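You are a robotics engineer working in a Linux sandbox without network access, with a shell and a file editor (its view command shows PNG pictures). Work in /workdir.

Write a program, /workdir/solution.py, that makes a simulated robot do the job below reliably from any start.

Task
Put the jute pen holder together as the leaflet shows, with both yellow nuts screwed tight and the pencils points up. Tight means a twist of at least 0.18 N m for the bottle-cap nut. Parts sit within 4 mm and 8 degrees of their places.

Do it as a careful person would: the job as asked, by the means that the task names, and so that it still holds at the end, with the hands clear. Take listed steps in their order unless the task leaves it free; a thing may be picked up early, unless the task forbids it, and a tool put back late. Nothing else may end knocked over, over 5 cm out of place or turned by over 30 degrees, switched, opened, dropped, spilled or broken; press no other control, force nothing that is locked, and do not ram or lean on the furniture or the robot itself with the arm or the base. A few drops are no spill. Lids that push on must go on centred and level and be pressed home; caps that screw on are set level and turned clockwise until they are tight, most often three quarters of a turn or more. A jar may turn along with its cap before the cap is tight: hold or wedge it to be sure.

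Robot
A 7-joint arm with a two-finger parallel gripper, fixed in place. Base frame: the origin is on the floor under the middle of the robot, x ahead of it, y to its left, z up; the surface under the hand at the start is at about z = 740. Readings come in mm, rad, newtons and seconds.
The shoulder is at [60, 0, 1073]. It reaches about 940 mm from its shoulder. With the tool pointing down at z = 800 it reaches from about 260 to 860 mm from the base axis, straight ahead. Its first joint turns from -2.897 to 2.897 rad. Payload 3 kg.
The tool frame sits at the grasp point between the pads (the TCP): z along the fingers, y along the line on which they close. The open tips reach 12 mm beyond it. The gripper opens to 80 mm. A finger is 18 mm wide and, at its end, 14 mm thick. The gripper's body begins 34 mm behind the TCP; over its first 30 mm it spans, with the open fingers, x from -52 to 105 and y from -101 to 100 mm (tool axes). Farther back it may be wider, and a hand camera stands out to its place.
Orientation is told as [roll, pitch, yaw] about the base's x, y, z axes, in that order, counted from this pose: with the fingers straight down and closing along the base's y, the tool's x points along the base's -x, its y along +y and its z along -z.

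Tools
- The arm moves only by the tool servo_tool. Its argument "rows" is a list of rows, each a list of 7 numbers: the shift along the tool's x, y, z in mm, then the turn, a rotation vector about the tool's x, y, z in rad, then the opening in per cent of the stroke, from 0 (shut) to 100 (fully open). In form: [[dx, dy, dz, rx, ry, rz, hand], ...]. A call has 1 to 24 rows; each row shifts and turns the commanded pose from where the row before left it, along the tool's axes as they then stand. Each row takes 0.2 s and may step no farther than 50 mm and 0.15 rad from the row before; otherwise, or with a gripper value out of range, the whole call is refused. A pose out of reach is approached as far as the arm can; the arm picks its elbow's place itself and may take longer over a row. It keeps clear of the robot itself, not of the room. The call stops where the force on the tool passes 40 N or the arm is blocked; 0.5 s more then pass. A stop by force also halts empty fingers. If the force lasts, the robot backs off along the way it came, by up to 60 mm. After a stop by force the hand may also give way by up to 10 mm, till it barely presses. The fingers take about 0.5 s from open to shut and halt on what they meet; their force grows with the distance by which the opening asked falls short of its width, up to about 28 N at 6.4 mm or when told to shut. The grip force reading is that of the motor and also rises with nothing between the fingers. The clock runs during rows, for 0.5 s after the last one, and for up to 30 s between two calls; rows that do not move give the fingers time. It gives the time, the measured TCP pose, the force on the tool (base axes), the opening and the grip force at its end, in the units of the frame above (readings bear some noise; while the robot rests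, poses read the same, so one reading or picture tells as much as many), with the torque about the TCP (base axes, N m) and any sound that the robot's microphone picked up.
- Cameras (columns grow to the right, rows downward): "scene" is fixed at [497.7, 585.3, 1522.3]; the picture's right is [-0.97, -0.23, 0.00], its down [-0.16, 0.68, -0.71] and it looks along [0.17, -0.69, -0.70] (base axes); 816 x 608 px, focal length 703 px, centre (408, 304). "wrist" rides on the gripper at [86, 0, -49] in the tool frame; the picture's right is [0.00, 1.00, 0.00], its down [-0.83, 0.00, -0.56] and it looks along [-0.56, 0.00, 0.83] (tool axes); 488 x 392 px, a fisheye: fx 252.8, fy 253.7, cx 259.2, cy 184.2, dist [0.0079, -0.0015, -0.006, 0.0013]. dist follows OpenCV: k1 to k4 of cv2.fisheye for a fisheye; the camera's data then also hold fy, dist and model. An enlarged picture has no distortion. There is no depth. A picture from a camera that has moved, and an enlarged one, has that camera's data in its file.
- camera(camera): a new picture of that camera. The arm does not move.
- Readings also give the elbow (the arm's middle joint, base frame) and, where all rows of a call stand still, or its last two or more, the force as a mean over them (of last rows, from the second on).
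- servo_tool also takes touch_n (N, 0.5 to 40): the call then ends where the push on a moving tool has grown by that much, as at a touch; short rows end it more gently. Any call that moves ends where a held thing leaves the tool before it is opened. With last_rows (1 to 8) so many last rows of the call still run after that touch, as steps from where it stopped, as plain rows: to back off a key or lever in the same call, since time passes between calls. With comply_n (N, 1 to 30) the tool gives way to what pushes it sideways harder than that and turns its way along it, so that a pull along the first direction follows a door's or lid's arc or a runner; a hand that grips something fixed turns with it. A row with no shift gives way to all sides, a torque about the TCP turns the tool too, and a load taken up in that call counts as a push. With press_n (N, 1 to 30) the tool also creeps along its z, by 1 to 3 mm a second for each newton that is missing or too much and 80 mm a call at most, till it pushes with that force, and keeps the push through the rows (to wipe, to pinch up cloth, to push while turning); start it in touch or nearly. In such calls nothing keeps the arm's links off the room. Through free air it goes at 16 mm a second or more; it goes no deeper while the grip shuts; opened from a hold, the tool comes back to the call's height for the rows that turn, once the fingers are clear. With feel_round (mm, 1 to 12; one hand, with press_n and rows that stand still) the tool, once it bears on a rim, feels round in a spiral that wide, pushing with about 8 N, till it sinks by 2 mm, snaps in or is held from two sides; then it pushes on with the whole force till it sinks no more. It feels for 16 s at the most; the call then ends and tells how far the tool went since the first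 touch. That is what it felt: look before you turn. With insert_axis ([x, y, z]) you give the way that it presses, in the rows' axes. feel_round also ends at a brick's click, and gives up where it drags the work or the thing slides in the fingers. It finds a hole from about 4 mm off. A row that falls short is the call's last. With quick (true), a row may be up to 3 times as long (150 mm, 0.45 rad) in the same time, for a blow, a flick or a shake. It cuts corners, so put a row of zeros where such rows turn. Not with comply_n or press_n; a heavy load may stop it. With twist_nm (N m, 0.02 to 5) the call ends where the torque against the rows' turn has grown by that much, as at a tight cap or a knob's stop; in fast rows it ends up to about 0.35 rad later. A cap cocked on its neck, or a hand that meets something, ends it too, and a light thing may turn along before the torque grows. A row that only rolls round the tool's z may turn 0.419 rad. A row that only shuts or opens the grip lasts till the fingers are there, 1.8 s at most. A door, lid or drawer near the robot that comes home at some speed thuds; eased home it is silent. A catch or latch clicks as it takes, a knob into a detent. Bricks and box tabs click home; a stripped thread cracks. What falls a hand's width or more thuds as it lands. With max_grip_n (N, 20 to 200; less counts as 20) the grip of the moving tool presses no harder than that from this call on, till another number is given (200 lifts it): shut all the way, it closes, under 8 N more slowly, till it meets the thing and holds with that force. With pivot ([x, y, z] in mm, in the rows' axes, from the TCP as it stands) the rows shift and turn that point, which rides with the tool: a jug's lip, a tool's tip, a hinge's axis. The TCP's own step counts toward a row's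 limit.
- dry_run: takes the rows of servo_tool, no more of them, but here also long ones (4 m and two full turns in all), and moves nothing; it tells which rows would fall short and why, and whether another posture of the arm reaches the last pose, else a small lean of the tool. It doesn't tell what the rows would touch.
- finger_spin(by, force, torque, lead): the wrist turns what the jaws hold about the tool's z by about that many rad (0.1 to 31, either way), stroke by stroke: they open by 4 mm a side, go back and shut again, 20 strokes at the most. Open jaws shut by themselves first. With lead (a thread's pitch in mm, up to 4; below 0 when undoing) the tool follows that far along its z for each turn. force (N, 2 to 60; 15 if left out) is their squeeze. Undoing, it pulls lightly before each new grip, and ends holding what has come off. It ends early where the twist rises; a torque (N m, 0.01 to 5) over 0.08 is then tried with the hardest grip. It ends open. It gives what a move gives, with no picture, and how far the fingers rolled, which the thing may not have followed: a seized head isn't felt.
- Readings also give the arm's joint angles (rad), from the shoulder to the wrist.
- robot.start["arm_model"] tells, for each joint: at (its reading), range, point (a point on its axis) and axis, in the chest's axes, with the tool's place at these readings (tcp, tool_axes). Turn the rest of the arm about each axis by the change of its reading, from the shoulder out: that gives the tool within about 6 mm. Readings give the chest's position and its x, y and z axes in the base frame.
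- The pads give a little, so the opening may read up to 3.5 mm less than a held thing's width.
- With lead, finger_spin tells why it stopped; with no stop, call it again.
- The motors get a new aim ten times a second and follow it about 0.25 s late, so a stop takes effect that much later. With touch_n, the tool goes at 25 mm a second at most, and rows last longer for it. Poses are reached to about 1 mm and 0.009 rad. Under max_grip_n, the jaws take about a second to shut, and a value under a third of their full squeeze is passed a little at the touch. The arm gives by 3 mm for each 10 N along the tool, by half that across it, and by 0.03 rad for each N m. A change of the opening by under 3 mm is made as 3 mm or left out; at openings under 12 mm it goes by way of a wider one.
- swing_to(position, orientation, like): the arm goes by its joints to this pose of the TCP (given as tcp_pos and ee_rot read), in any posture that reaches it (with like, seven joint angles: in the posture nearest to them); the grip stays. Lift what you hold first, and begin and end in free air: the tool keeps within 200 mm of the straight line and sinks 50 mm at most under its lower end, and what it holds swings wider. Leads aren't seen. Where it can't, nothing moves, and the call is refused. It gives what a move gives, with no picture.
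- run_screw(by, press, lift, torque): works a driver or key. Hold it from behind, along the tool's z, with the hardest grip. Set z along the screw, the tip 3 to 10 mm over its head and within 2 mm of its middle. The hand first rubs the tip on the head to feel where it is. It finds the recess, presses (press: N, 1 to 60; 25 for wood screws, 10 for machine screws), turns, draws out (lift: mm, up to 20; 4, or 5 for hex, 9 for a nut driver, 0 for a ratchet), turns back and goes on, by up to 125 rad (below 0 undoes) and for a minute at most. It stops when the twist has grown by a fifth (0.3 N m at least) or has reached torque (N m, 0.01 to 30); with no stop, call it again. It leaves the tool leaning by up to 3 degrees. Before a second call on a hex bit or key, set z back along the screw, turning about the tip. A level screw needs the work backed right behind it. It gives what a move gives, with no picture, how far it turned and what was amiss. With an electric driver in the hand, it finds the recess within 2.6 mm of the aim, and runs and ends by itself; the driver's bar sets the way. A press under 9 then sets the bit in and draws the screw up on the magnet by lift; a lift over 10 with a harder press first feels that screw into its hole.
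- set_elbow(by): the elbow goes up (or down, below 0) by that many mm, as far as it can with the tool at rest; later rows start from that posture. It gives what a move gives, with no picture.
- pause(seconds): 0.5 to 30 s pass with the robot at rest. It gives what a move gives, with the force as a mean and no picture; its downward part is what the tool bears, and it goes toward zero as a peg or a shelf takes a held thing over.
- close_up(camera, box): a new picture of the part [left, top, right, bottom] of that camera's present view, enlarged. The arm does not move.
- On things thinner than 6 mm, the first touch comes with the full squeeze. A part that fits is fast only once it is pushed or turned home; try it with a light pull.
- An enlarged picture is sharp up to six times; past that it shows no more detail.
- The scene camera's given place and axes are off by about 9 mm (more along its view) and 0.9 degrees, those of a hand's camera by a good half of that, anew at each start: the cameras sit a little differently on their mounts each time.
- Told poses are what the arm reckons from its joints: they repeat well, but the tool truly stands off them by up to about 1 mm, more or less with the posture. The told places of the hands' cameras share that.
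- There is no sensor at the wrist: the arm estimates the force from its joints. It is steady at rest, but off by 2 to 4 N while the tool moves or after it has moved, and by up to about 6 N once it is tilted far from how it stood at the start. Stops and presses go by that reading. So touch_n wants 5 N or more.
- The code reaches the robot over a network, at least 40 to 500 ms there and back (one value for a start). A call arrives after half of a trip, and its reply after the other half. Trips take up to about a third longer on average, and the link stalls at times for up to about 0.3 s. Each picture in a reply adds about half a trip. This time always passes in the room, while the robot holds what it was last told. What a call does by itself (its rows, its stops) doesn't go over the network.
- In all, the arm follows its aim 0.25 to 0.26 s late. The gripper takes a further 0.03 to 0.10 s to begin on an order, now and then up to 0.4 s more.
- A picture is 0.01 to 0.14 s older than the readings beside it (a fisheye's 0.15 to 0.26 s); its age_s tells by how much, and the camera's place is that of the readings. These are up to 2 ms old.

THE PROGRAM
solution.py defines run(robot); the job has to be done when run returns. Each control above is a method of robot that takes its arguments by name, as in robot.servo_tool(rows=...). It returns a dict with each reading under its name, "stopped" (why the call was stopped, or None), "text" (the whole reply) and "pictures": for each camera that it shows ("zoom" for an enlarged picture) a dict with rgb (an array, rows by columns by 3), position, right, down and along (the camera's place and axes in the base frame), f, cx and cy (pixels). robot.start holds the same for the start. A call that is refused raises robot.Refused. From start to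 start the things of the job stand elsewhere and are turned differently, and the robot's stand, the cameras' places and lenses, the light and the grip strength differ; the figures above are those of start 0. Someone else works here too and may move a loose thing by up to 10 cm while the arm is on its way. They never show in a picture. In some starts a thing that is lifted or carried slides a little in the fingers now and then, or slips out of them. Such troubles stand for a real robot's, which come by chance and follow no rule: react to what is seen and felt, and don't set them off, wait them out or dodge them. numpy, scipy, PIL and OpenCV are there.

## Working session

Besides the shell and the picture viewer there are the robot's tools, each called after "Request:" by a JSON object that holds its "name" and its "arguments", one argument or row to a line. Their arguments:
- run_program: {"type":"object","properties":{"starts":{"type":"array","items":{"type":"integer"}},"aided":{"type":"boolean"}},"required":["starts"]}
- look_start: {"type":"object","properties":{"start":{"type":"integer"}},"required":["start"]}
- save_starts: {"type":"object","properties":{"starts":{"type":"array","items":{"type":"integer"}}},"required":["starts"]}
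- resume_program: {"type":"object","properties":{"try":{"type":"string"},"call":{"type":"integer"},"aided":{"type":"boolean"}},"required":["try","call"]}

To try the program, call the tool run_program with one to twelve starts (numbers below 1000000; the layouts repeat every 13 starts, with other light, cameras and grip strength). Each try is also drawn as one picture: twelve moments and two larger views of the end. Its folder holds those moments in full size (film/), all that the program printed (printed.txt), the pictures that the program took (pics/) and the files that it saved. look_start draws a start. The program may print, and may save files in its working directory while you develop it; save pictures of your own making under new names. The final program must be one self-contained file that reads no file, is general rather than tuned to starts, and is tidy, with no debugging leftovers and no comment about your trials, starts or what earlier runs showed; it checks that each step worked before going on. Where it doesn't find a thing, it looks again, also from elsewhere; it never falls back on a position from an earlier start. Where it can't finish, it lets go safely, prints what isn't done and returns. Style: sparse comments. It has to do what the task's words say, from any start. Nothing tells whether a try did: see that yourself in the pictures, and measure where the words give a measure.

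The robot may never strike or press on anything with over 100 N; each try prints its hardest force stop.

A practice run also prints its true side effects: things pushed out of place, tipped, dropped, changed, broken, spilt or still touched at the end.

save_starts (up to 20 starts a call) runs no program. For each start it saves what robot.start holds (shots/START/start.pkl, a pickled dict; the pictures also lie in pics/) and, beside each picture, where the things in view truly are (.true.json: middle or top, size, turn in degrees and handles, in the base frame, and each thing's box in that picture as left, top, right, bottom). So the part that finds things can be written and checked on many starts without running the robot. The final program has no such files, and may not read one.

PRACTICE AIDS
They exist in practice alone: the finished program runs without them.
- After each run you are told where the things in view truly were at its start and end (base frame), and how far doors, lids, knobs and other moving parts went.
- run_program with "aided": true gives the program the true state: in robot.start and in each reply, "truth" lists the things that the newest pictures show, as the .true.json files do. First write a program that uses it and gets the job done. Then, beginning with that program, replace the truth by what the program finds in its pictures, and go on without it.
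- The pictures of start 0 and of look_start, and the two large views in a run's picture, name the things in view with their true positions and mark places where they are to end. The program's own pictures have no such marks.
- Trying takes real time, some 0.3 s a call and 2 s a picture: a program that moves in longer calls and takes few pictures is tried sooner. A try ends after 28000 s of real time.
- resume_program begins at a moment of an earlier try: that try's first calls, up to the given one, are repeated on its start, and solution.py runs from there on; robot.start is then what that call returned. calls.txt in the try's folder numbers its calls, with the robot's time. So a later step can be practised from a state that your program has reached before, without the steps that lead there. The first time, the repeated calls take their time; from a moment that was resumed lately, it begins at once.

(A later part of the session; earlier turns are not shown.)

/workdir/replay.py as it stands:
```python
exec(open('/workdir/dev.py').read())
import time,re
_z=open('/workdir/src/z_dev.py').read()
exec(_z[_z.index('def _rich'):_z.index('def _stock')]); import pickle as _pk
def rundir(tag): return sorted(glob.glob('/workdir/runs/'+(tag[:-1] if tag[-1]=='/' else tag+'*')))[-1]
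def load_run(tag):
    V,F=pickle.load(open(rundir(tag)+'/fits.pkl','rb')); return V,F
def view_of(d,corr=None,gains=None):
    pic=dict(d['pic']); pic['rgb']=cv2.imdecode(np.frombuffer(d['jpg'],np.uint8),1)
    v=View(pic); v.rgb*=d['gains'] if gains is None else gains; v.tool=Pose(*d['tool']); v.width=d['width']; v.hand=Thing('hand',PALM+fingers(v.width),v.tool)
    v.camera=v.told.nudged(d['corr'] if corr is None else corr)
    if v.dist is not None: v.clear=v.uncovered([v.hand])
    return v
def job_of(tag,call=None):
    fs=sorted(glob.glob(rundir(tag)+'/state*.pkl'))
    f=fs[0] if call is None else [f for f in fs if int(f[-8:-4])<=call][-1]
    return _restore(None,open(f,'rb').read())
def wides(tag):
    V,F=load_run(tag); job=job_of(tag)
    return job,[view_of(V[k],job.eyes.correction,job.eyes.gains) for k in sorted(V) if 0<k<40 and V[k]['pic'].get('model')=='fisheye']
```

```bash
cd /workdir && awk '/^\[ *(52[4-9]|53[0-9]|54[0-9]|55[0-5]) /' runs/026_start84/log.txt | cut -c1-170 | head -50; cat t_hand.py | head -40
```

```text
[ 524 1026.5]     fit blue divider   sh 0.85 d [ 0.   -0.01  0.01] deg [-0. -0.  0.] 0.1s
[ 524 1026.5]         truth err [ 1.17 -0.96  0.35] tilt 0 mine 0.2
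[ 524 1026.5]     fit orange divider sh 0.92 d [ 0.34 -0.48 -0.02] deg [-0.   0.   0.5] 0.1s
[ 524 1026.5]         truth err [ 1.63 -0.55  0.96] tilt 0 mine 0.0
[ 524 1026.5]   sight (104, 'orange divider') foot 119.4 offset [ 0.34 -0.48 -0.  ]
[ 527 1033.2]       move ok err [-0.84  0.12 -0.83] mrad [5. 1. 2.] F [-1.0, -0.2, -1.5] touch
[ 528 1033.2]     fit blue divider   sh 0.77 d [-0.    0.03  0.13] deg [ 0.  -0.  -0.1] 0.1s
[ 528 1033.2]         truth err [ 0.87 -0.67  1.52] tilt 0 mine 0.2
[ 528 1033.2]   passed foot 96.3
[ 530 1036.0]     fit blue divider   sh 0.57 d [0.   0.06 0.01] deg [ 0. -0. -0.] 0.2s
[ 530 1036.0]         truth err [ 1.55 -0.47  1.03] tilt 0 mine 0.2
[ 530 1036.0]     fit orange divider sh 0.91 d [ 0.25 -0.61 -0.08] deg [-0.2  0.1  0.4] 0.2s
[ 530 1036.0]         truth err [ 1.53 -0.66  0.9 ] tilt 0 mine 0.3
[ 530 1036.0]   sight (76.0, 'orange divider') foot 84.0 offset [ 0.25 -0.61 -0.  ]
[ 533 1042.7]       move ok err [0.74 0.07 0.11] mrad [-5.  3.  2.] F [-1.1, 0.0, -1.8] touch
[ 534 1042.7]     fit blue divider   sh 0.36 d [-0.   -0.02  0.08] deg [-0.   0.   0.1] 0.1s
[ 534 1042.7]         truth err [ 1.05 -0.78  1.29] tilt 1 mine 0.4
[ 534 1042.7]     fit blue divider   sh 0.35 d [-0.07 -0.01  0.59] deg [-0.1 -0.1  0. ] 0.2s
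[ 534 1042.7]         truth err [ 1.02 -0.76  1.8 ] tilt 1 mine 0.5
[ 534 1042.7]     fit blue divider   sh 0.33 d [2.25 0.   0.8 ] deg [-0.1 -1.8  0. ] 0.2s
[ 534 1042.7]         truth err [ 2.21 -4.38  3.04] tilt 0 mine 2.1
[ 534 1042.7]     fit blue divider   sh 0.41 d [-1.48  0.01 -0.03] deg [0.  0.3 0.2] 0.2s
[ 534 1042.7]         truth err [0.   8.65 2.51] tilt 1 mine 20.1
[ 534 1042.7]     fit blue divider   sh 0.82 d [ 1.43 -0.08  1.77] deg [ 0.   1.  -0.1] 0.2s
[ 534 1042.7]         truth err [ 2.05 -9.61  4.34] tilt 1 mine 19.3
[ 536 1046.2]     fit blue divider   sh 0.29 d [-0.   -0.01 -0.6 ] deg [-0. -0. -0.] 0.1s
[ 536 1046.2]         truth err [ 2.37 -9.62  3.04] tilt 1 mine 19.3
[ 536 1046.2]     fit blue divider   sh 0.24 d [-0.13 -0.01 -0.06] deg [-0.   0.6 -0. ] 0.2s
[ 536 1046.2]         truth err [ 2.34 -9.28  3.49] tilt 1 mine 18.7
[ 536 1046.2]     fit blue divider   sh 0.18 d [ 0.91 -0.03 -0.28] deg [-0.1  2.4 -0. ] 0.2s
[ 536 1046.2]     fit blue divider   sh 0.42 d [-2.03  0.05 -0.43] deg [-0.1 -1.2  0.1] 0.2s
[ 536 1046.2]         truth err [ 1.37 -0.75  1.3 ] tilt 1 mine 0.5
[ 536 1046.2]     fit blue divider   sh 0.03 d [ 0.03 -0.01 -0.17] deg [-0.   0.2 -0.2] 0.2s
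[ 536 1046.2]     fit blue divider   sh 0.35 d [-3.74 -0.02 -0.53] deg [-0.1 -0.3  0.2] 0.2s
[ 536 1046.2]         truth err [0.17 8.82 1.82] tilt 1 mine 20.5
[ 536 1046.2]     fit blue divider   sh 0.04 d [ 1.62 -0.    0.02] deg [ 0.   0.3 -0.3] 0.2s
[ 536 1046.2]     fit orange divider sh 0.70 d [ 0.31 -0.58  0.06] deg [0.2 0.  0.4] 0.1s
[ 536 1046.2]         truth err [ 0.6  -0.63  1.03] tilt 0 mine 0.2
[ 536 1046.2]   sight (76.0, 'orange divider') foot 84.0 offset [ 0.31 -0.58  0.  ]
[ 536 1046.2] !!! SETBACK the blue divider has slid in the fingers
[ 537 1051.8]       move ok err [0.77 0.15 0.4 ] mrad [0. 0. 0.] F [-1.0, -0.6, -2.6] touch
[ 537 1051.8] === STEP fit the blue divider [33. 16. 48.]
[ 537 1051.8] STATE blue divider
[ 537 1051.8]   put seat [  17.72 -151.26    0.5 ] c0.4 hd -136 op 58 rm 12.0 lift 0
[ 544 1064.3]     fit blue divider   sh 0.01 d [ 0.   0.  -0.3] deg [0.  0.  0.1] 0.1s
[ 544 1064.3]         truth err [-7.23  5.79 -0.28] tilt 19 mine 0.4
[ 544 1064.3]     fit blue divider   sh 0.02 d [ 0.07  0.   -0.02] deg [0.  0.  0.1] 0.1s
[ 544 1064.3]         truth err [-7.29  5.83 -0.  ] tilt 19 mine 0.4
[ 544 1064.3]     fit blue divider   sh 0.30 d [-2.84  0.01  5.71] deg [-0.   9.   0.1] 0.1s
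[ 544 1064.3]     fit blue divider   sh 0.98 d [-1.81  0.06  0.04] deg [-0.2 -1.1  0.2] 0.1s
exec(open('/workdir/replay.py').read())
def others_of(os_): return [Thing(k,SHAPES[k],Pose(p,R)) for k,p,R in os_ if k in SHAPES]
for tag in sys.argv[1:]:
    V,F=load_run(tag); last=None; dr=None
    for call,kind,(p,R),(fp,fR),sigma,others,a,k in F:
        if tuple(sigma)[:2]!=(2,0.4): 
            if tuple(sigma)[3]==1e-3 and kind!='base': dr=None
            continue
        v=view_of(V[call]); 
        if dr is None or last!=kind: dr=v.tool.inv()*Pose(p,R); n=0; print(tag,kind,'tilt',round(np.degrees(np.arcsin(-dr.inv().R[2,0]))))
        last=kind; n+=1
        if n>4: continue
        th=part(kind,v.tool*dr); pads=v.tool*Pose(EZ*PAD)
        if kind.endswith('can'): th.solids=[s.squashed(min(1,(v.width+.3)/50)) for s in th.solids]
        seen,sh=match(th,[v],pads,(6,0.4,6,0.015,0.1,0.015),others_of(others),grid(6,i0=(9,1),i2=(9,1),i4=(.18,.02)),step=1.0)
        d=pads.inv()*seen.pose*th.pose.inv()*pads
        ray=unit(EZ*PAD-EYE); lat=np.cross(EY,ray)
        print(f'   {call:4d} sh {sh:.2f} along {d.p@ray:5.2f} lat {d.p@lat:5.2f} y {d.p[1]:5.2f} deg',np.degrees(rotvec(d.R)).round(1))
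```

```bash
cd /workdir && ls && wc -l src/*.py && cat build.sh && cat src/k_job.py
```

```text
an.py
build.sh
cal.pkl
dev.py
e1.py
e2.py
e3.py
e4.py
e5.py
e6.py
exp0.py
exp1.py
exp2.py
exp3.py
false.pkl
frames.pkl
im2.py
ims.py
layouts.pkl
light.pkl
mock.py
mont.py
pics
replay.py
runs
shots
solution.py
src
src_bak1
src_bak2
src_bak3
src_bak4
src_bak5
src_bak6
src_bak7
start0
sub.py
survey_load.py
survey_load2.py
t1.py
t_cal.py
t_cal2.py
t_clut.py
t_col.py
t_det.py
t_dim.py
t_dim2.py
t_dry.py
t_exit.py
t_false.py
t_fing.py
t_free.py
t_hand.py
t_hit.py
t_leaf.py
t_lie.py
t_light.py
t_map.py
t_marg.py
t_plan.py
t_reel.py
t_route.py
t_srch.py
t_stock.py
t_top.py
t_tum.py
t_tw.py
t_wb.py
t_x.py
t_y.py
tab.py
tl.py
v
wb.pkl
wd.py
x1.py
x_base.py
x_drop.py
x_lay.py
x_leaf.py
   178 src/a_core.py
    65 src/b_view.py
   137 src/c_solid.py
    84 src/d_parts.py
   216 src/e_fit.py
   142 src/f_arm.py
   137 src/g_chart.py
    88 src/g_world.py
   297 src/h_plan.py
   132 src/i_move.py
   392 src/j_scout.py
   487 src/k_job.py
   166 src/z_dev.py
  2521 total
#!/bin/bash
# build.sh [state.pkl|-] [experiment.py]
cd /workdir; cat src/[a-x]_*.py src/z_dev.py > solution.py
if [ -n "$1" ] && [ "$1" != "-" ]; then python - "$1" >> solution.py <<'P'
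import sys,base64,zlib,re
print('_RESUME=(%d,%r)'%(int(re.findall(r'state(\d+)',sys.argv[1])[0]),base64.b64encode(zlib.compress(open(sys.argv[1],'rb').read())).decode()))
P
fi
[ -n "$2" ] && cat "$2" >> solution.py
python -c "import ast;ast.parse(open('/workdir/solution.py').read())" && echo built


# ---------------------------------------------------------------- the leaflet's steps

class Step:
    """A part, its seat on the base, and the heights at which it must pass something on its way down."""

    def __init__(self, kind, seat, gates=(), play=1.3, host=None, drop=0, screw=False, cost=0):
        self.kind, self.seat, self.gates = kind, seat, gates
        self.play, self.host, self.drop, self.screw, self.cost = play, host, drop, screw, cost
        self.turned = self.detours = 0

    def __str__(self):
        return ("tighten the " if self.screw else "fit the ") + self.kind


def leaflet():
    tall, short = SLAB + TALL, SLAB + SHORT
    yoke, cross = SLAB + REEL, short + EARS - DIVIDER
    cans = {"tall can": (-CAN_X, tall), "short can": (CAN_X, short)}
    steps = [Step(kind, flat(cans[kind][0], ROW, SLAB), [(COLLAR_TOP, "base")]) for kind in ("short can", "tall can")]
    steps += [Step("reel", flat(s * STUD_X, ROW, SLAB), [(STUD_TOP, "base")], 1.0) for s in SIDES]
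    steps += [Step("yoke", flat(0, ROW, yoke), [(tall, "tall can"), (short, "short can"), (STUD_TOP, "base")], 1.1)]
    for s in SIDES[::-1]:
        steps += [Step("nut", flat(s * STUD_X, ROW, yoke + YOKE + THREAD), [(STUD_TOP, "base")], 1.1),
                  Step("nut", flat(s * STUD_X, ROW, yoke + YOKE), screw=True)]
    for paint, host, layer in (("red", "tall can", 0), ("green", "short can", 0),
                               ("green", "tall can", 1), ("red", "short can", 1)):
        (u, top), height = cans[host], yoke + YOKE + layer * BANGLE
        steps.append(Step(paint + " bangle", flat(u, ROW, height), [(top, host)], 1.3, host, top - height - 14))
    steps.append(Step("orange divider", flat(CAN_X, ROW, cross), [(short, "short can")], 1.3, "short can", 10))
    steps.append(Step("blue divider", flat(CAN_X, ROW, cross, np.pi / 2),
                      [(cross + DIVIDER, "orange divider"), (cross + DIVIDER / 2, "orange divider")],
                      0.8, "short can", 10))
    return steps + [Step(paint + " pencil", flat(i * HOLE_X, HOLE_Y, SLAB + 2), [(BLOCK_TOP, "base")], 2.0)
                    for i, paint in ((-1, "red"), (0, "yellow"), (1, "blue"))]


THREAD, PITCH = 3.0, 1.0
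TIGHT, JAMMED, SHORT_STROKE = 0.23, 1.3, 0.55
SQUEEZE = 14
# sideways tries at a gate, in units of the play: towards the camera and across
NUDGES = ((0, 0), (0, 0), (1, 0), (-1, 0), (2, 0), (-2, 0), (0, 1), (0, -1), (3.5, 0), (-3.5, 0))


class Job:
    def __init__(self, robot):
        self.arm = Arm(robot)
        self.eyes = Eyes(self.arm)
        self.world = World(740.0)
        self.mover = Mover(self.arm, self.eyes, self.world)
        self.scout = Scout(self.arm, self.eyes, self.mover, self.world)
        self.left = leaflet()
        self.surveyed = False
        self.grasp = None   # how the held part was taken
        self.chances = 0    # tries left with this grip
        self.astray = None  # a part whose place is in doubt

    def targets(self, thing, steps):
        return [Target(self.arm.kin, self.world, thing, step) for step in steps]

    def stopovers(self, thing, *attitudes):
        """Where a part can be left to get a better grip on it: upright if possible, else lying, else as given."""
        world, kind = self.world, thing.kind
        spot, sky, to_base = world.free_spot(thing, self.arm.kin.shoulder), world.skyline(thing), world.base.pose.inv()
        found = [Step(kind, to_base * self.scout.frame.up(16))] if kind == "yoke" else []
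        steady = [rest.R for rest, _ in rests(kind)[:1 if kind.endswith(("yoke", "pencil")) else 2]]
        for rank, attitude in enumerate(steady + list(attitudes)):
            alike = len(grasps(kind)[1]) > 2 and attitude[2, 2] > 0.999
            for yaw in ROUND[::36 if alike else 5]:
                turn = rot(EZ * yaw) @ attitude
                points = part(kind, Pose(R=turn)).points()
                place = spot - (*points[:, :2].mean(0), points[:, 2].min() - 0.5)
                if kind != "yoke" or sky.headroom(points + place) > 0:
                    found.append(Step(kind, to_base * Pose(place, turn), drop=12, cost=12 * rank + 8 * (kind == "yoke")))
        return found

    # ------------------------------------------------------------ taking

    def plan(self, thing, *steps, rough=False):
        return plan_move(self.arm.kin, self.world, thing, self.targets(thing, steps), rough)

    def plan_aside(self, thing):
        return self.plan(thing, *self.stopovers(thing))

    def blockers(self, thing):
        """The loose parts that keep the hand from a part, the likeliest first."""
        world = self.world
        loose, world.loose = world.loose, [thing]
        plan = self.plan(thing) or self.plan(thing, rough=True)
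        world.loose = loose
        room = {other: clearance(HAND + fingers(plan[1].opening), plan[1].pose, other.points())
                for other in loose if plan and other is not thing}
        return sorted((other for other in room if room[other] < 5), key=room.get)

    def choose(self, things, step):
        """A part with a grasp and a stance to take it in, and whether it can go straight to its seat."""
        things = sorted(things, key=lambda thing: np.linalg.norm(thing.pose.p - self.arm.kin.shoulder))
        awkward = []
        for thing in things:
            plan = self.plan(thing, step)
            if plan and (sum(p.cost for p in plan) < 11 or step.detours or step.kind.endswith(("yoke", "pencil"))):
                return thing, *plan, True
            awkward += [(thing, *plan, True)] if plan else []
        for thing in things:
            plan = self.plan_aside(thing) or (not awkward and self.plan(thing, rough=True))
            if plan:
                return thing, *plan, False
        if awkward:
            return awkward[0]
        for other in self.blockers(things[0]):
            plan = self.plan_aside(other)
            if plan:
                return other, *plan, False
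        self.doubt(things[0])
        raise Setback(f"the {step.kind} cannot be gripped where it is")

    def doubt(self, thing):
        self.world.loose.remove(thing)
        self.astray = thing

    def hover(self, thing, stance, sure):
        """Goes over a part and looks at it. Gives the pose to grip it in, or None if it is not there."""
        tips = stance.pose([(x, y * stance.opening / 2, 12) for x in (-9, 9) for y in SIDES])[:, 2].min()
        rise = way_out(stance.pose) * (thing.points()[:, 2].max() + 32 - tips)
        self.mover.travel(stance.pose.moved(rise), stance.joints, stance.opening)
        seen = self.scout.revisit(thing, sure)
        if not seen:
            return None
        before, thing.pose = thing.pose, seen.pose
        return thing.pose * before.inv() * stance.pose

    def descend(self, pose):
        arm, out = self.arm, way_out(pose)
        self.mover.go(pose.moved(out * ((arm.pose.p - pose.p) @ out - 18)), step=9, rest=1)
        arm.feel(pose, 4, 8, 2)
        if np.linalg.norm(arm.pose.p - pose.p) > 3.5:
            self.world.mishaps.append(pose)
            raise Setback("the hand met something on its way down")

    def close_on(self, width, **limit):
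        arm, opening = self.arm, self.arm.opening
        arm.grip(width - SQUEEZE, **limit)
        if not arm.holds() or arm.width > width + 4:
            arm.grip(opening)
            raise Setback("the grip missed")

    def withdraw(self, height):
        start = self.arm.pose
        self.mover.go(start.moved(way_out(start) * 20), step=7, rest=0, free=False)
        self.mover.go(start.moved(way_out(start) * height), step=15)

    def take(self, thing, grasp, pose, shift):
        arm, height = self.arm, (self.arm.pose.p - pose.p) @ way_out(pose)
        self.descend(pose)
        off = pose.inv()(arm.pose.p) * (1, 0, 1)
        self.close_on(grasp.width)
        self.world.loose.remove(thing)
        self.grasp, self.mover.held = grasp, thing.at(Pose(-off) * grasp.pose.inv())
        if np.any(shift):
            self.mover.go(arm.pose.up(1), pose.moved(shift + EZ), step=5)
        self.withdraw(height)

    def fetch(self, step):
        things = [thing for thing in self.world.loose if thing.kind == step.kind]
        if not things:
            return self.scout.search(step.kind, self.scout.frame((0, -150, 0)))
        thing, grasp, stance, direct = self.choose(things, step)
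        pose = self.hover(thing, stance, self.scout.sure)
        if pose is None:
            self.doubt(thing)
        elif np.linalg.norm(pose.p - stance.pose.p) < 4 and angle_between(pose, stance.pose) < 0.06:
            self.chances = 3 if direct else 0
            self.take(thing, grasp, pose, stance.exit)

    # ------------------------------------------------------------ fitting

    def in_hand(self):
        return self.mover.held.at(self.arm.pose * self.mover.held.pose)

    def look_in_hand(self, view, others):
        """Measures how the part sits between the fingers; it may have slid."""
        held, across, up = self.mover.held, view.tool.R[:, 1], way_out(view.tool)
        thing = held.at(view.tool * held.pose)
        pads = Pose(view.tool(EZ * PAD), np.column_stack([np.cross(across, up), across, up]))
        if held.kind.endswith("can"):
            thing.solids = [solid.squashed(min(1, (view.width + 0.3) / 50)) for solid in held.solids]
        if held.kind == "yoke":
            seen, share = match(thing, [view], pads, (2, 0.4, 2, 0.015, 0.05, 0.015), others,
                                grid(6, i0=(9, 1), i2=(9, 1), i4=(0.18, 0.02)), step=1.0)
        else:
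            # One camera tells little of depth, so a part is taken to have sunk straight down unless more shows.
            seen, share = match(thing, [view], pads, (0.05, 0.4, 3, 0.01, 0.002, 0.01), others,
                                grid(6, i2=(12, 0.5)), (1.5, 1.0, 0.8), 1.0)
        for sunk, turn in ((0, 0), (20, 0), (0, 0.35), (0, -0.35), (0, 0.7), (0, -0.7)):
            if share < 0.4:
                guess = thing.at(pads * Pose(-EZ * sunk, rot(EY * turn)) * pads.inv() * thing.pose)
                other, better = match(guess, [view], pads, (5, 0.6, 5, 0.03, 0.1, 0.03), others,
                                      grid(6, i0=(14, 1.4), i2=(14, 1.4), i4=(0.18, 0.02)), step=1.0)
                if better > share + 0.2:
                    seen, share = other, better
        if share > 0.2:
            held.pose = view.tool.inv() * seen.pose
        elif self.chances >= 0:
            raise Setback(f"the {held.kind} does not sit in the hand as it should")

    def look_at_load(self, focus, margin):
        """A close-up of the held part and of these points."""
        points = self.in_hand().points()
        points = points[points[:, 2] < max(self.arm.pose.p[2] + 12, points[:, 2].min() + 10)][::20]
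        view = self.eyes.zoom(np.vstack([points, focus]), margin)
        self.look_in_hand(view, self.world.around(np.reshape(focus, (-1, 3)).mean(0)))
        return view

    def sight(self, step, gate):
        """Looks at the part and at what it has to pass; gives the latter's offset from its place."""
        world, (height, name) = self.world, gate
        mate, focus = world.mounted(name), world.base.pose((*step.seat.p[:2], height))
        view = self.look_at_load(focus, 22)
        turn = 0.03 if name.endswith("divider") else 0.002
        seen, share = match(mate, [view], Pose(focus), (1.0, 1.0, 0.6, turn / 2, turn / 2, turn),
                            [self.in_hand(), *world.around(focus, mate)],
                            grid(6, i0=(3.5, 0.5), i1=(3.5, 0.5)), (1.5, 1.0, 0.8), 1.0)
        return ((seen.pose * mate.pose.inv())(focus) - focus) * (1, 1, 0) * (share > 0.25)

    def tool_at(self, step, stance, height, offset=(0, 0, 0)):
        """The tool's pose that holds the part over its seat with its foot at that height above the table."""
        seat = (self.world.base.pose * step.seat).up(height - step.seat.p[2]).moved(offset)
        return seat * Pose(R=rot(EZ * stance.spin)) * self.mover.held.pose.inv()

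    def foot(self):
        return self.in_hand().pose.p[2] - self.world.table

    def check_hold(self, step, stance):
        """The stance was chosen for a certain hold; it may leave no room once the part has slid."""
        moved = self.mover.held.pose * self.grasp.pose
        shift, turn = np.linalg.norm(moved.p), np.linalg.norm(rotvec(moved.R))
        now = Stance(self.tool_at(step, stance, step.seat.p[2] + stance.lift + 2), stance.spin, 0)
        if turn > 0.16 or ((shift > 3 or turn > 0.04) and not self.targets(self.in_hand(), [step])[0].admits(now, self.grasp.width)):
            raise Setback(f"the {self.mover.held.kind} has slid in the fingers")

    def note_touch(self, height):
        """A part that has met a gate has its foot at that height, which tells how far it is from the camera."""
        pose, error = self.in_hand().pose, height - self.foot()
        ray = unit(pose.p - self.arm.pose(EYE))
        if 0.8 < abs(error) < 9:
            self.mover.held.pose = self.arm.pose.inv() * pose.moved(ray * error / min(ray[2], -0.5))

    def pass_gate(self, step, stance, gate, depth):
        """Brings the part through a gate; gives the offset at which it went."""
        mover, height = self.mover, gate[0]
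        toward = unit((self.arm.pose(EYE) - self.in_hand().pose.p) * (1, 1, 0))
        for along, across in NUDGES:
            offset = self.sight(step, gate) + step.play * (along * toward + across * np.cross(EZ, toward))
            self.check_hold(step, stance)
            for gap in (6, 3):
                if self.foot() > height + gap + 1 or gap == 3:
                    mover.go(self.tool_at(step, stance, height + gap, offset), step=6)
            before = mover.held.pose
            mover.feel(self.tool_at(step, stance, depth, offset), 1.5, 6)
            if self.foot() < height - 3.2:
                self.look_at_load(self.in_hand().pose.p, 15)
                if self.foot() < height - 3.2 and angle_between(before, mover.held.pose) < 0.035:
                    return offset
            elif step.kind != "yoke":
                self.note_touch(height)
            mover.go(self.arm.pose.up(max(2, height + 9 - self.foot())), step=5)
        raise Setback(f"the {step.kind} does not pass the {gate[1]}")

    def lower(self, step, stance):
        """Brings the part from above into its seat, or as near to it as the hand can follow."""
        mover, offset, end = self.mover, np.zeros(3), step.seat.p[2] + stance.lift
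        for gate in step.gates:
            if self.foot() > gate[0] + 20:
                mover.go(self.tool_at(step, stance, gate[0] + (15 if gate is step.gates[0] else 8), offset), step=6)
            offset = self.pass_gate(step, stance, gate, max(gate[0] - 7, end + 1))
        if not step.gates:
            mover.go(self.tool_at(step, stance, end + 25), step=6)
        for _ in range(4):
            if self.foot() > end + 9:
                mover.feel(self.arm.pose.up(end + 4 - self.foot()), 4, 8, 0)
            mover.feel(self.arm.pose.up(end - (stance.lift == 0) - self.foot()), 1.5, 6)
            if self.foot() < end + (3.5 if step.gates else 6):
                return
        if self.chances > 1 and step.gates:
            raise Setback(f"the {step.kind} sticks on its way down")

    def place(self, step, stance):
        """Takes the held part to a seat and lets it go there."""
        arm, mover, world = self.arm, self.mover, self.world
        entry = step.gates[0][0] if step.gates else step.seat.p[2] + stance.lift
        mover.travel(self.tool_at(step, stance, entry + 42), stance.joints)
        view = self.look_at_load(world.base.points()[::200] if step.gates else self.in_hand().pose.p, 10)
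        if step.gates and not self.scout.locate_base(view, 8, self.in_hand()):
            self.scout.find_base()
            raise Setback("the base was not where it had been")
        self.check_hold(step, stance)
        self.lower(step, stance)
        top, mover.held = self.in_hand().points()[:, 2].max(), None
        thing = part(step.kind, world.base.pose * step.seat * Pose(R=rot(EZ * stance.spin)))
        arm.grip(max(stance.opening, 13))
        return thing, max(top + 35 - arm.pose.p[2], 45)

    def easy_attitude(self):
        """About as the part is held now, with the jaws nearly level; the yoke must not be left on its edge."""
        across, thing = self.arm.pose.R[:, 1], self.in_hand()
        slope = np.arcsin(across[2])
        wanted = np.copysign(np.clip(abs(slope), 0.3 * (thing.kind == "yoke"), 0.35), slope)
        return rot(unit(np.cross(across, EZ)) * (wanted - slope)) @ thing.pose.R

    def deliver(self, step):
        """Takes the held part to its seat or, when this grip is spent, to a stopover."""
        self.chances -= 1
        if self.chances < 0:
            self.look_at_load(self.in_hand().pose.p, 15)
        thing, self.grasp.pose = self.in_hand(), self.mover.held.pose.inv()
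        stance = self.chances >= 0 and plan_put(self.targets(thing, [step]), self.grasp)
        stance = stance or plan_put(self.targets(thing, self.stopovers(thing, self.easy_attitude())), self.grasp)
        if not stance:
            self.chances = 1
            raise Setback(f"there is no way to put the {thing.kind} down")
        thing, height = self.place(stance.step, stance)
        step.detours += 1
        if stance.step is step or np.sin(2 * thing.pose.lean) > 0.02:
            self.astray = thing
        else:
            self.world.loose.append(thing)
        self.withdraw(height)

    def inspect(self, thing):
        """Looks at a seat; gives the part as seen in or above it, or None."""
        centre = middle(thing)
        view = self.eyes.zoom(np.vstack([thing.points()[::20], centre + EZ * 20]), 15)
        others = self.world.around(centre, thing)
        seen, share = match(thing, [view], Pose(centre), (1.2, 1.2, 6, 0.04, 0.04, 0.04), others,
                            grid(6, i0=(2, 1), i1=(2, 1), i2=(8, 0.7)), step=1.0)
        return seen if share > (0.45 if thing.solids[0].paint in CLOSE_TO_WOOD else 0.27) else None

    def verify(self, thing, step):
        """Whether a part is in its seat, and how it was seen. If need be, looks at the base and from other sides."""
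        for turn in (None, 0, 70):
            if turn is not None:
                self.scout.face(thing, turn)
                if not self.scout.locate_base(self.eyes.zoom(self.world.base.points()[::200], 10), 8, thing):
                    self.scout.find_base()
            thing.pose = self.world.base.pose * step.seat
            seen = self.inspect(thing)
            off = middle(seen) - middle(thing) if seen else EZ * 99
            if np.linalg.norm(off) < 4 and angle_between(seen.pose, thing.pose) < 0.12 and off[2] * step.screw < 2.2:
                return True, seen
        return False, seen

    def trace(self, step):
        """Finds out what has become of a part that is out of the hand; tells whether it is in its seat."""
        thing, near = part(step.kind, self.world.base.pose * step.seat), middle(self.astray)
        close = self.astray.kind == step.kind and np.linalg.norm((near - middle(thing))[:2]) < 50
        seated, seen = self.verify(thing, step) if close else (False, None)
        if seated:
            self.world.fitted.append(thing)
        elif seen:
            self.world.loose.append(seen)
        else:
            self.scout.search(self.astray.kind, near)
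        self.astray = None
        return seated

    # ------------------------------------------------------------ screwing

    def stroke(self, home, stance, axis, testing):
        """Grips the nut, turns it and lets go. A testing stroke begins slowly and tells whether the nut is tight."""
        arm = self.arm

        def arc(end, step, press=0):
            start = angle_between(home, arm.aim)
            angles = np.linspace(start, end, int(abs(end - start) / step) + 2)[1:]
            return [home.turned(-angle, axis).up(-press) for angle in angles]

        if angle_between(home, arm.pose) > 0.05:
            self.mover.go(*arc(0, 0.145), turn=0.149, rest=1)
        if np.linalg.norm((arm.pose.p - home.p)[:2]) > 0.9:
            self.mover.go(home, rest=1)
        self.close_on(30, max_grip_n=30)
        tight = testing and not arm.move(*arc(0.3, 0.03), rest=0, free=False, twist_nm=TIGHT)
        # The hand springs back after a stop, so it always goes on clockwise, with the pads slipping if need be.
        self.mover.go(*arc(SHORT_STROKE if tight else stance.stroke, 0.06 if tight else 0.145, press=1),
                      turn=0.149, rest=0, free=False, twist_nm=JAMMED)
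        arm.grip(stance.opening, max_grip_n=200)
        return tight

    def tighten(self, step):
        """Turns the last nut down its stud till it has stood up to the test twist twice running."""
        nut, seat = self.world.fitted[-1], self.world.base.pose * step.seat
        stance = plan_strokes(self.arm.kin, self.world, nut, seat)
        if not stance:
            raise Setback("there is no room to turn the nut")
        stance.pose = nut.pose * seat.inv() * stance.pose
        home = self.hover(nut, stance, 0.35)
        if home is None:
            self.scout.find_base()
            raise Setback("the nut is not to be seen on its stud")
        self.descend(home)
        full, passed = THREAD / PITCH * 2 * np.pi, 0
        while passed < 2:
            if step.turned > 2 * full:
                step.turned = 1.5 * full
                raise Setback("the nut does not come tight")
            passed = passed + 1 if self.stroke(home, stance, nut.pose.p, step.turned > 1.02 * full) else 0
            angle = SHORT_STROKE if passed else stance.stroke
            sunk = PITCH * np.clip(full - step.turned, 0, angle) / (2 * np.pi)
            step.turned, home, nut.pose = step.turned + angle, home.up(-sunk), nut.pose.up(-sunk)
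        step.turned = full
        self.withdraw(50)
        self.scout.locate_base(self.eyes.zoom(self.world.base.points()[::200], 10), 8)
        if not self.verify(nut, step)[0]:
            raise Setback("the nut is not down on the yoke")
        return True

    # ------------------------------------------------------------ the whole job

    def do(self, step):
        """One attempt at a step; tells whether it is done."""
        if not self.surveyed:
            self.scout.survey()
            self.surveyed = True
        if step.screw:
            return self.tighten(step)
        if not self.mover.held and not self.astray:
            self.fetch(step)
        if self.mover.held:
            self.deliver(step)
        return bool(self.astray) and self.trace(step)

    def recover(self):
        """Gets the hand clear after a setback, and notes a part that it has lost."""
        arm, mover = self.arm, self.mover
        if mover.held and not arm.gripping:
            self.astray, mover.held = self.in_hand(), None
            arm.grip(self.grasp.width + 8)
        elif arm.gripping and not mover.held:
            arm.grip(arm.width + 8)
        points = arm.pose(mover.outline())
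        rise = np.clip(25 - self.world.skyline().headroom(points), 0, 130)
        if rise > 1:
            arm.move(arm.pose.moved(way_out(arm.pose) * rise), step=5, touch_n=12)

    def persist(self, step):
        """Attempts a step till it is done or there is no more hope; tells which."""
        for attempt in range(20):
            self.scout.sure = 0.58 - 0.008 * attempt
            try:
                if self.do(step):
                    return True
            except Exception as setback:
                print(f"Trying to {step}: {setback}.")
                self.recover()
            if self.scout.searches > 5:
                break
        return False

    def assemble(self):
        while self.left and self.persist(self.left[0]):
            self.left.pop(0)
            self.world.mishaps.clear()

    def stand_back(self):
        """Puts down whatever is still in the hand, and lifts the hand clear."""
        arm = self.arm
        try:
            if self.mover.held:
                self.chances = 0
                self.deliver(self.left[0])
        except Exception as setback:
            print(f"Trying to put a part down: {setback}.")
        if arm.gripping:
            arm.move(arm.pose.up(self.world.table - arm.pose.p[2]), step=5, touch_n=6)
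            arm.grip(arm.width + 14)
        arm.move(arm.pose.up(60), step=5, touch_n=12)


def run(robot):
    job = Job(robot)
    for stage in (job.assemble, job.stand_back):
        try:
            stage()
        except robot.Refused as refusal:
            print(f"The robot refused a move: {refusal}.")
    print("Not done: " + ", ".join(map(str, job.left)) + "." if job.left else "The pen holder is assembled.")
```

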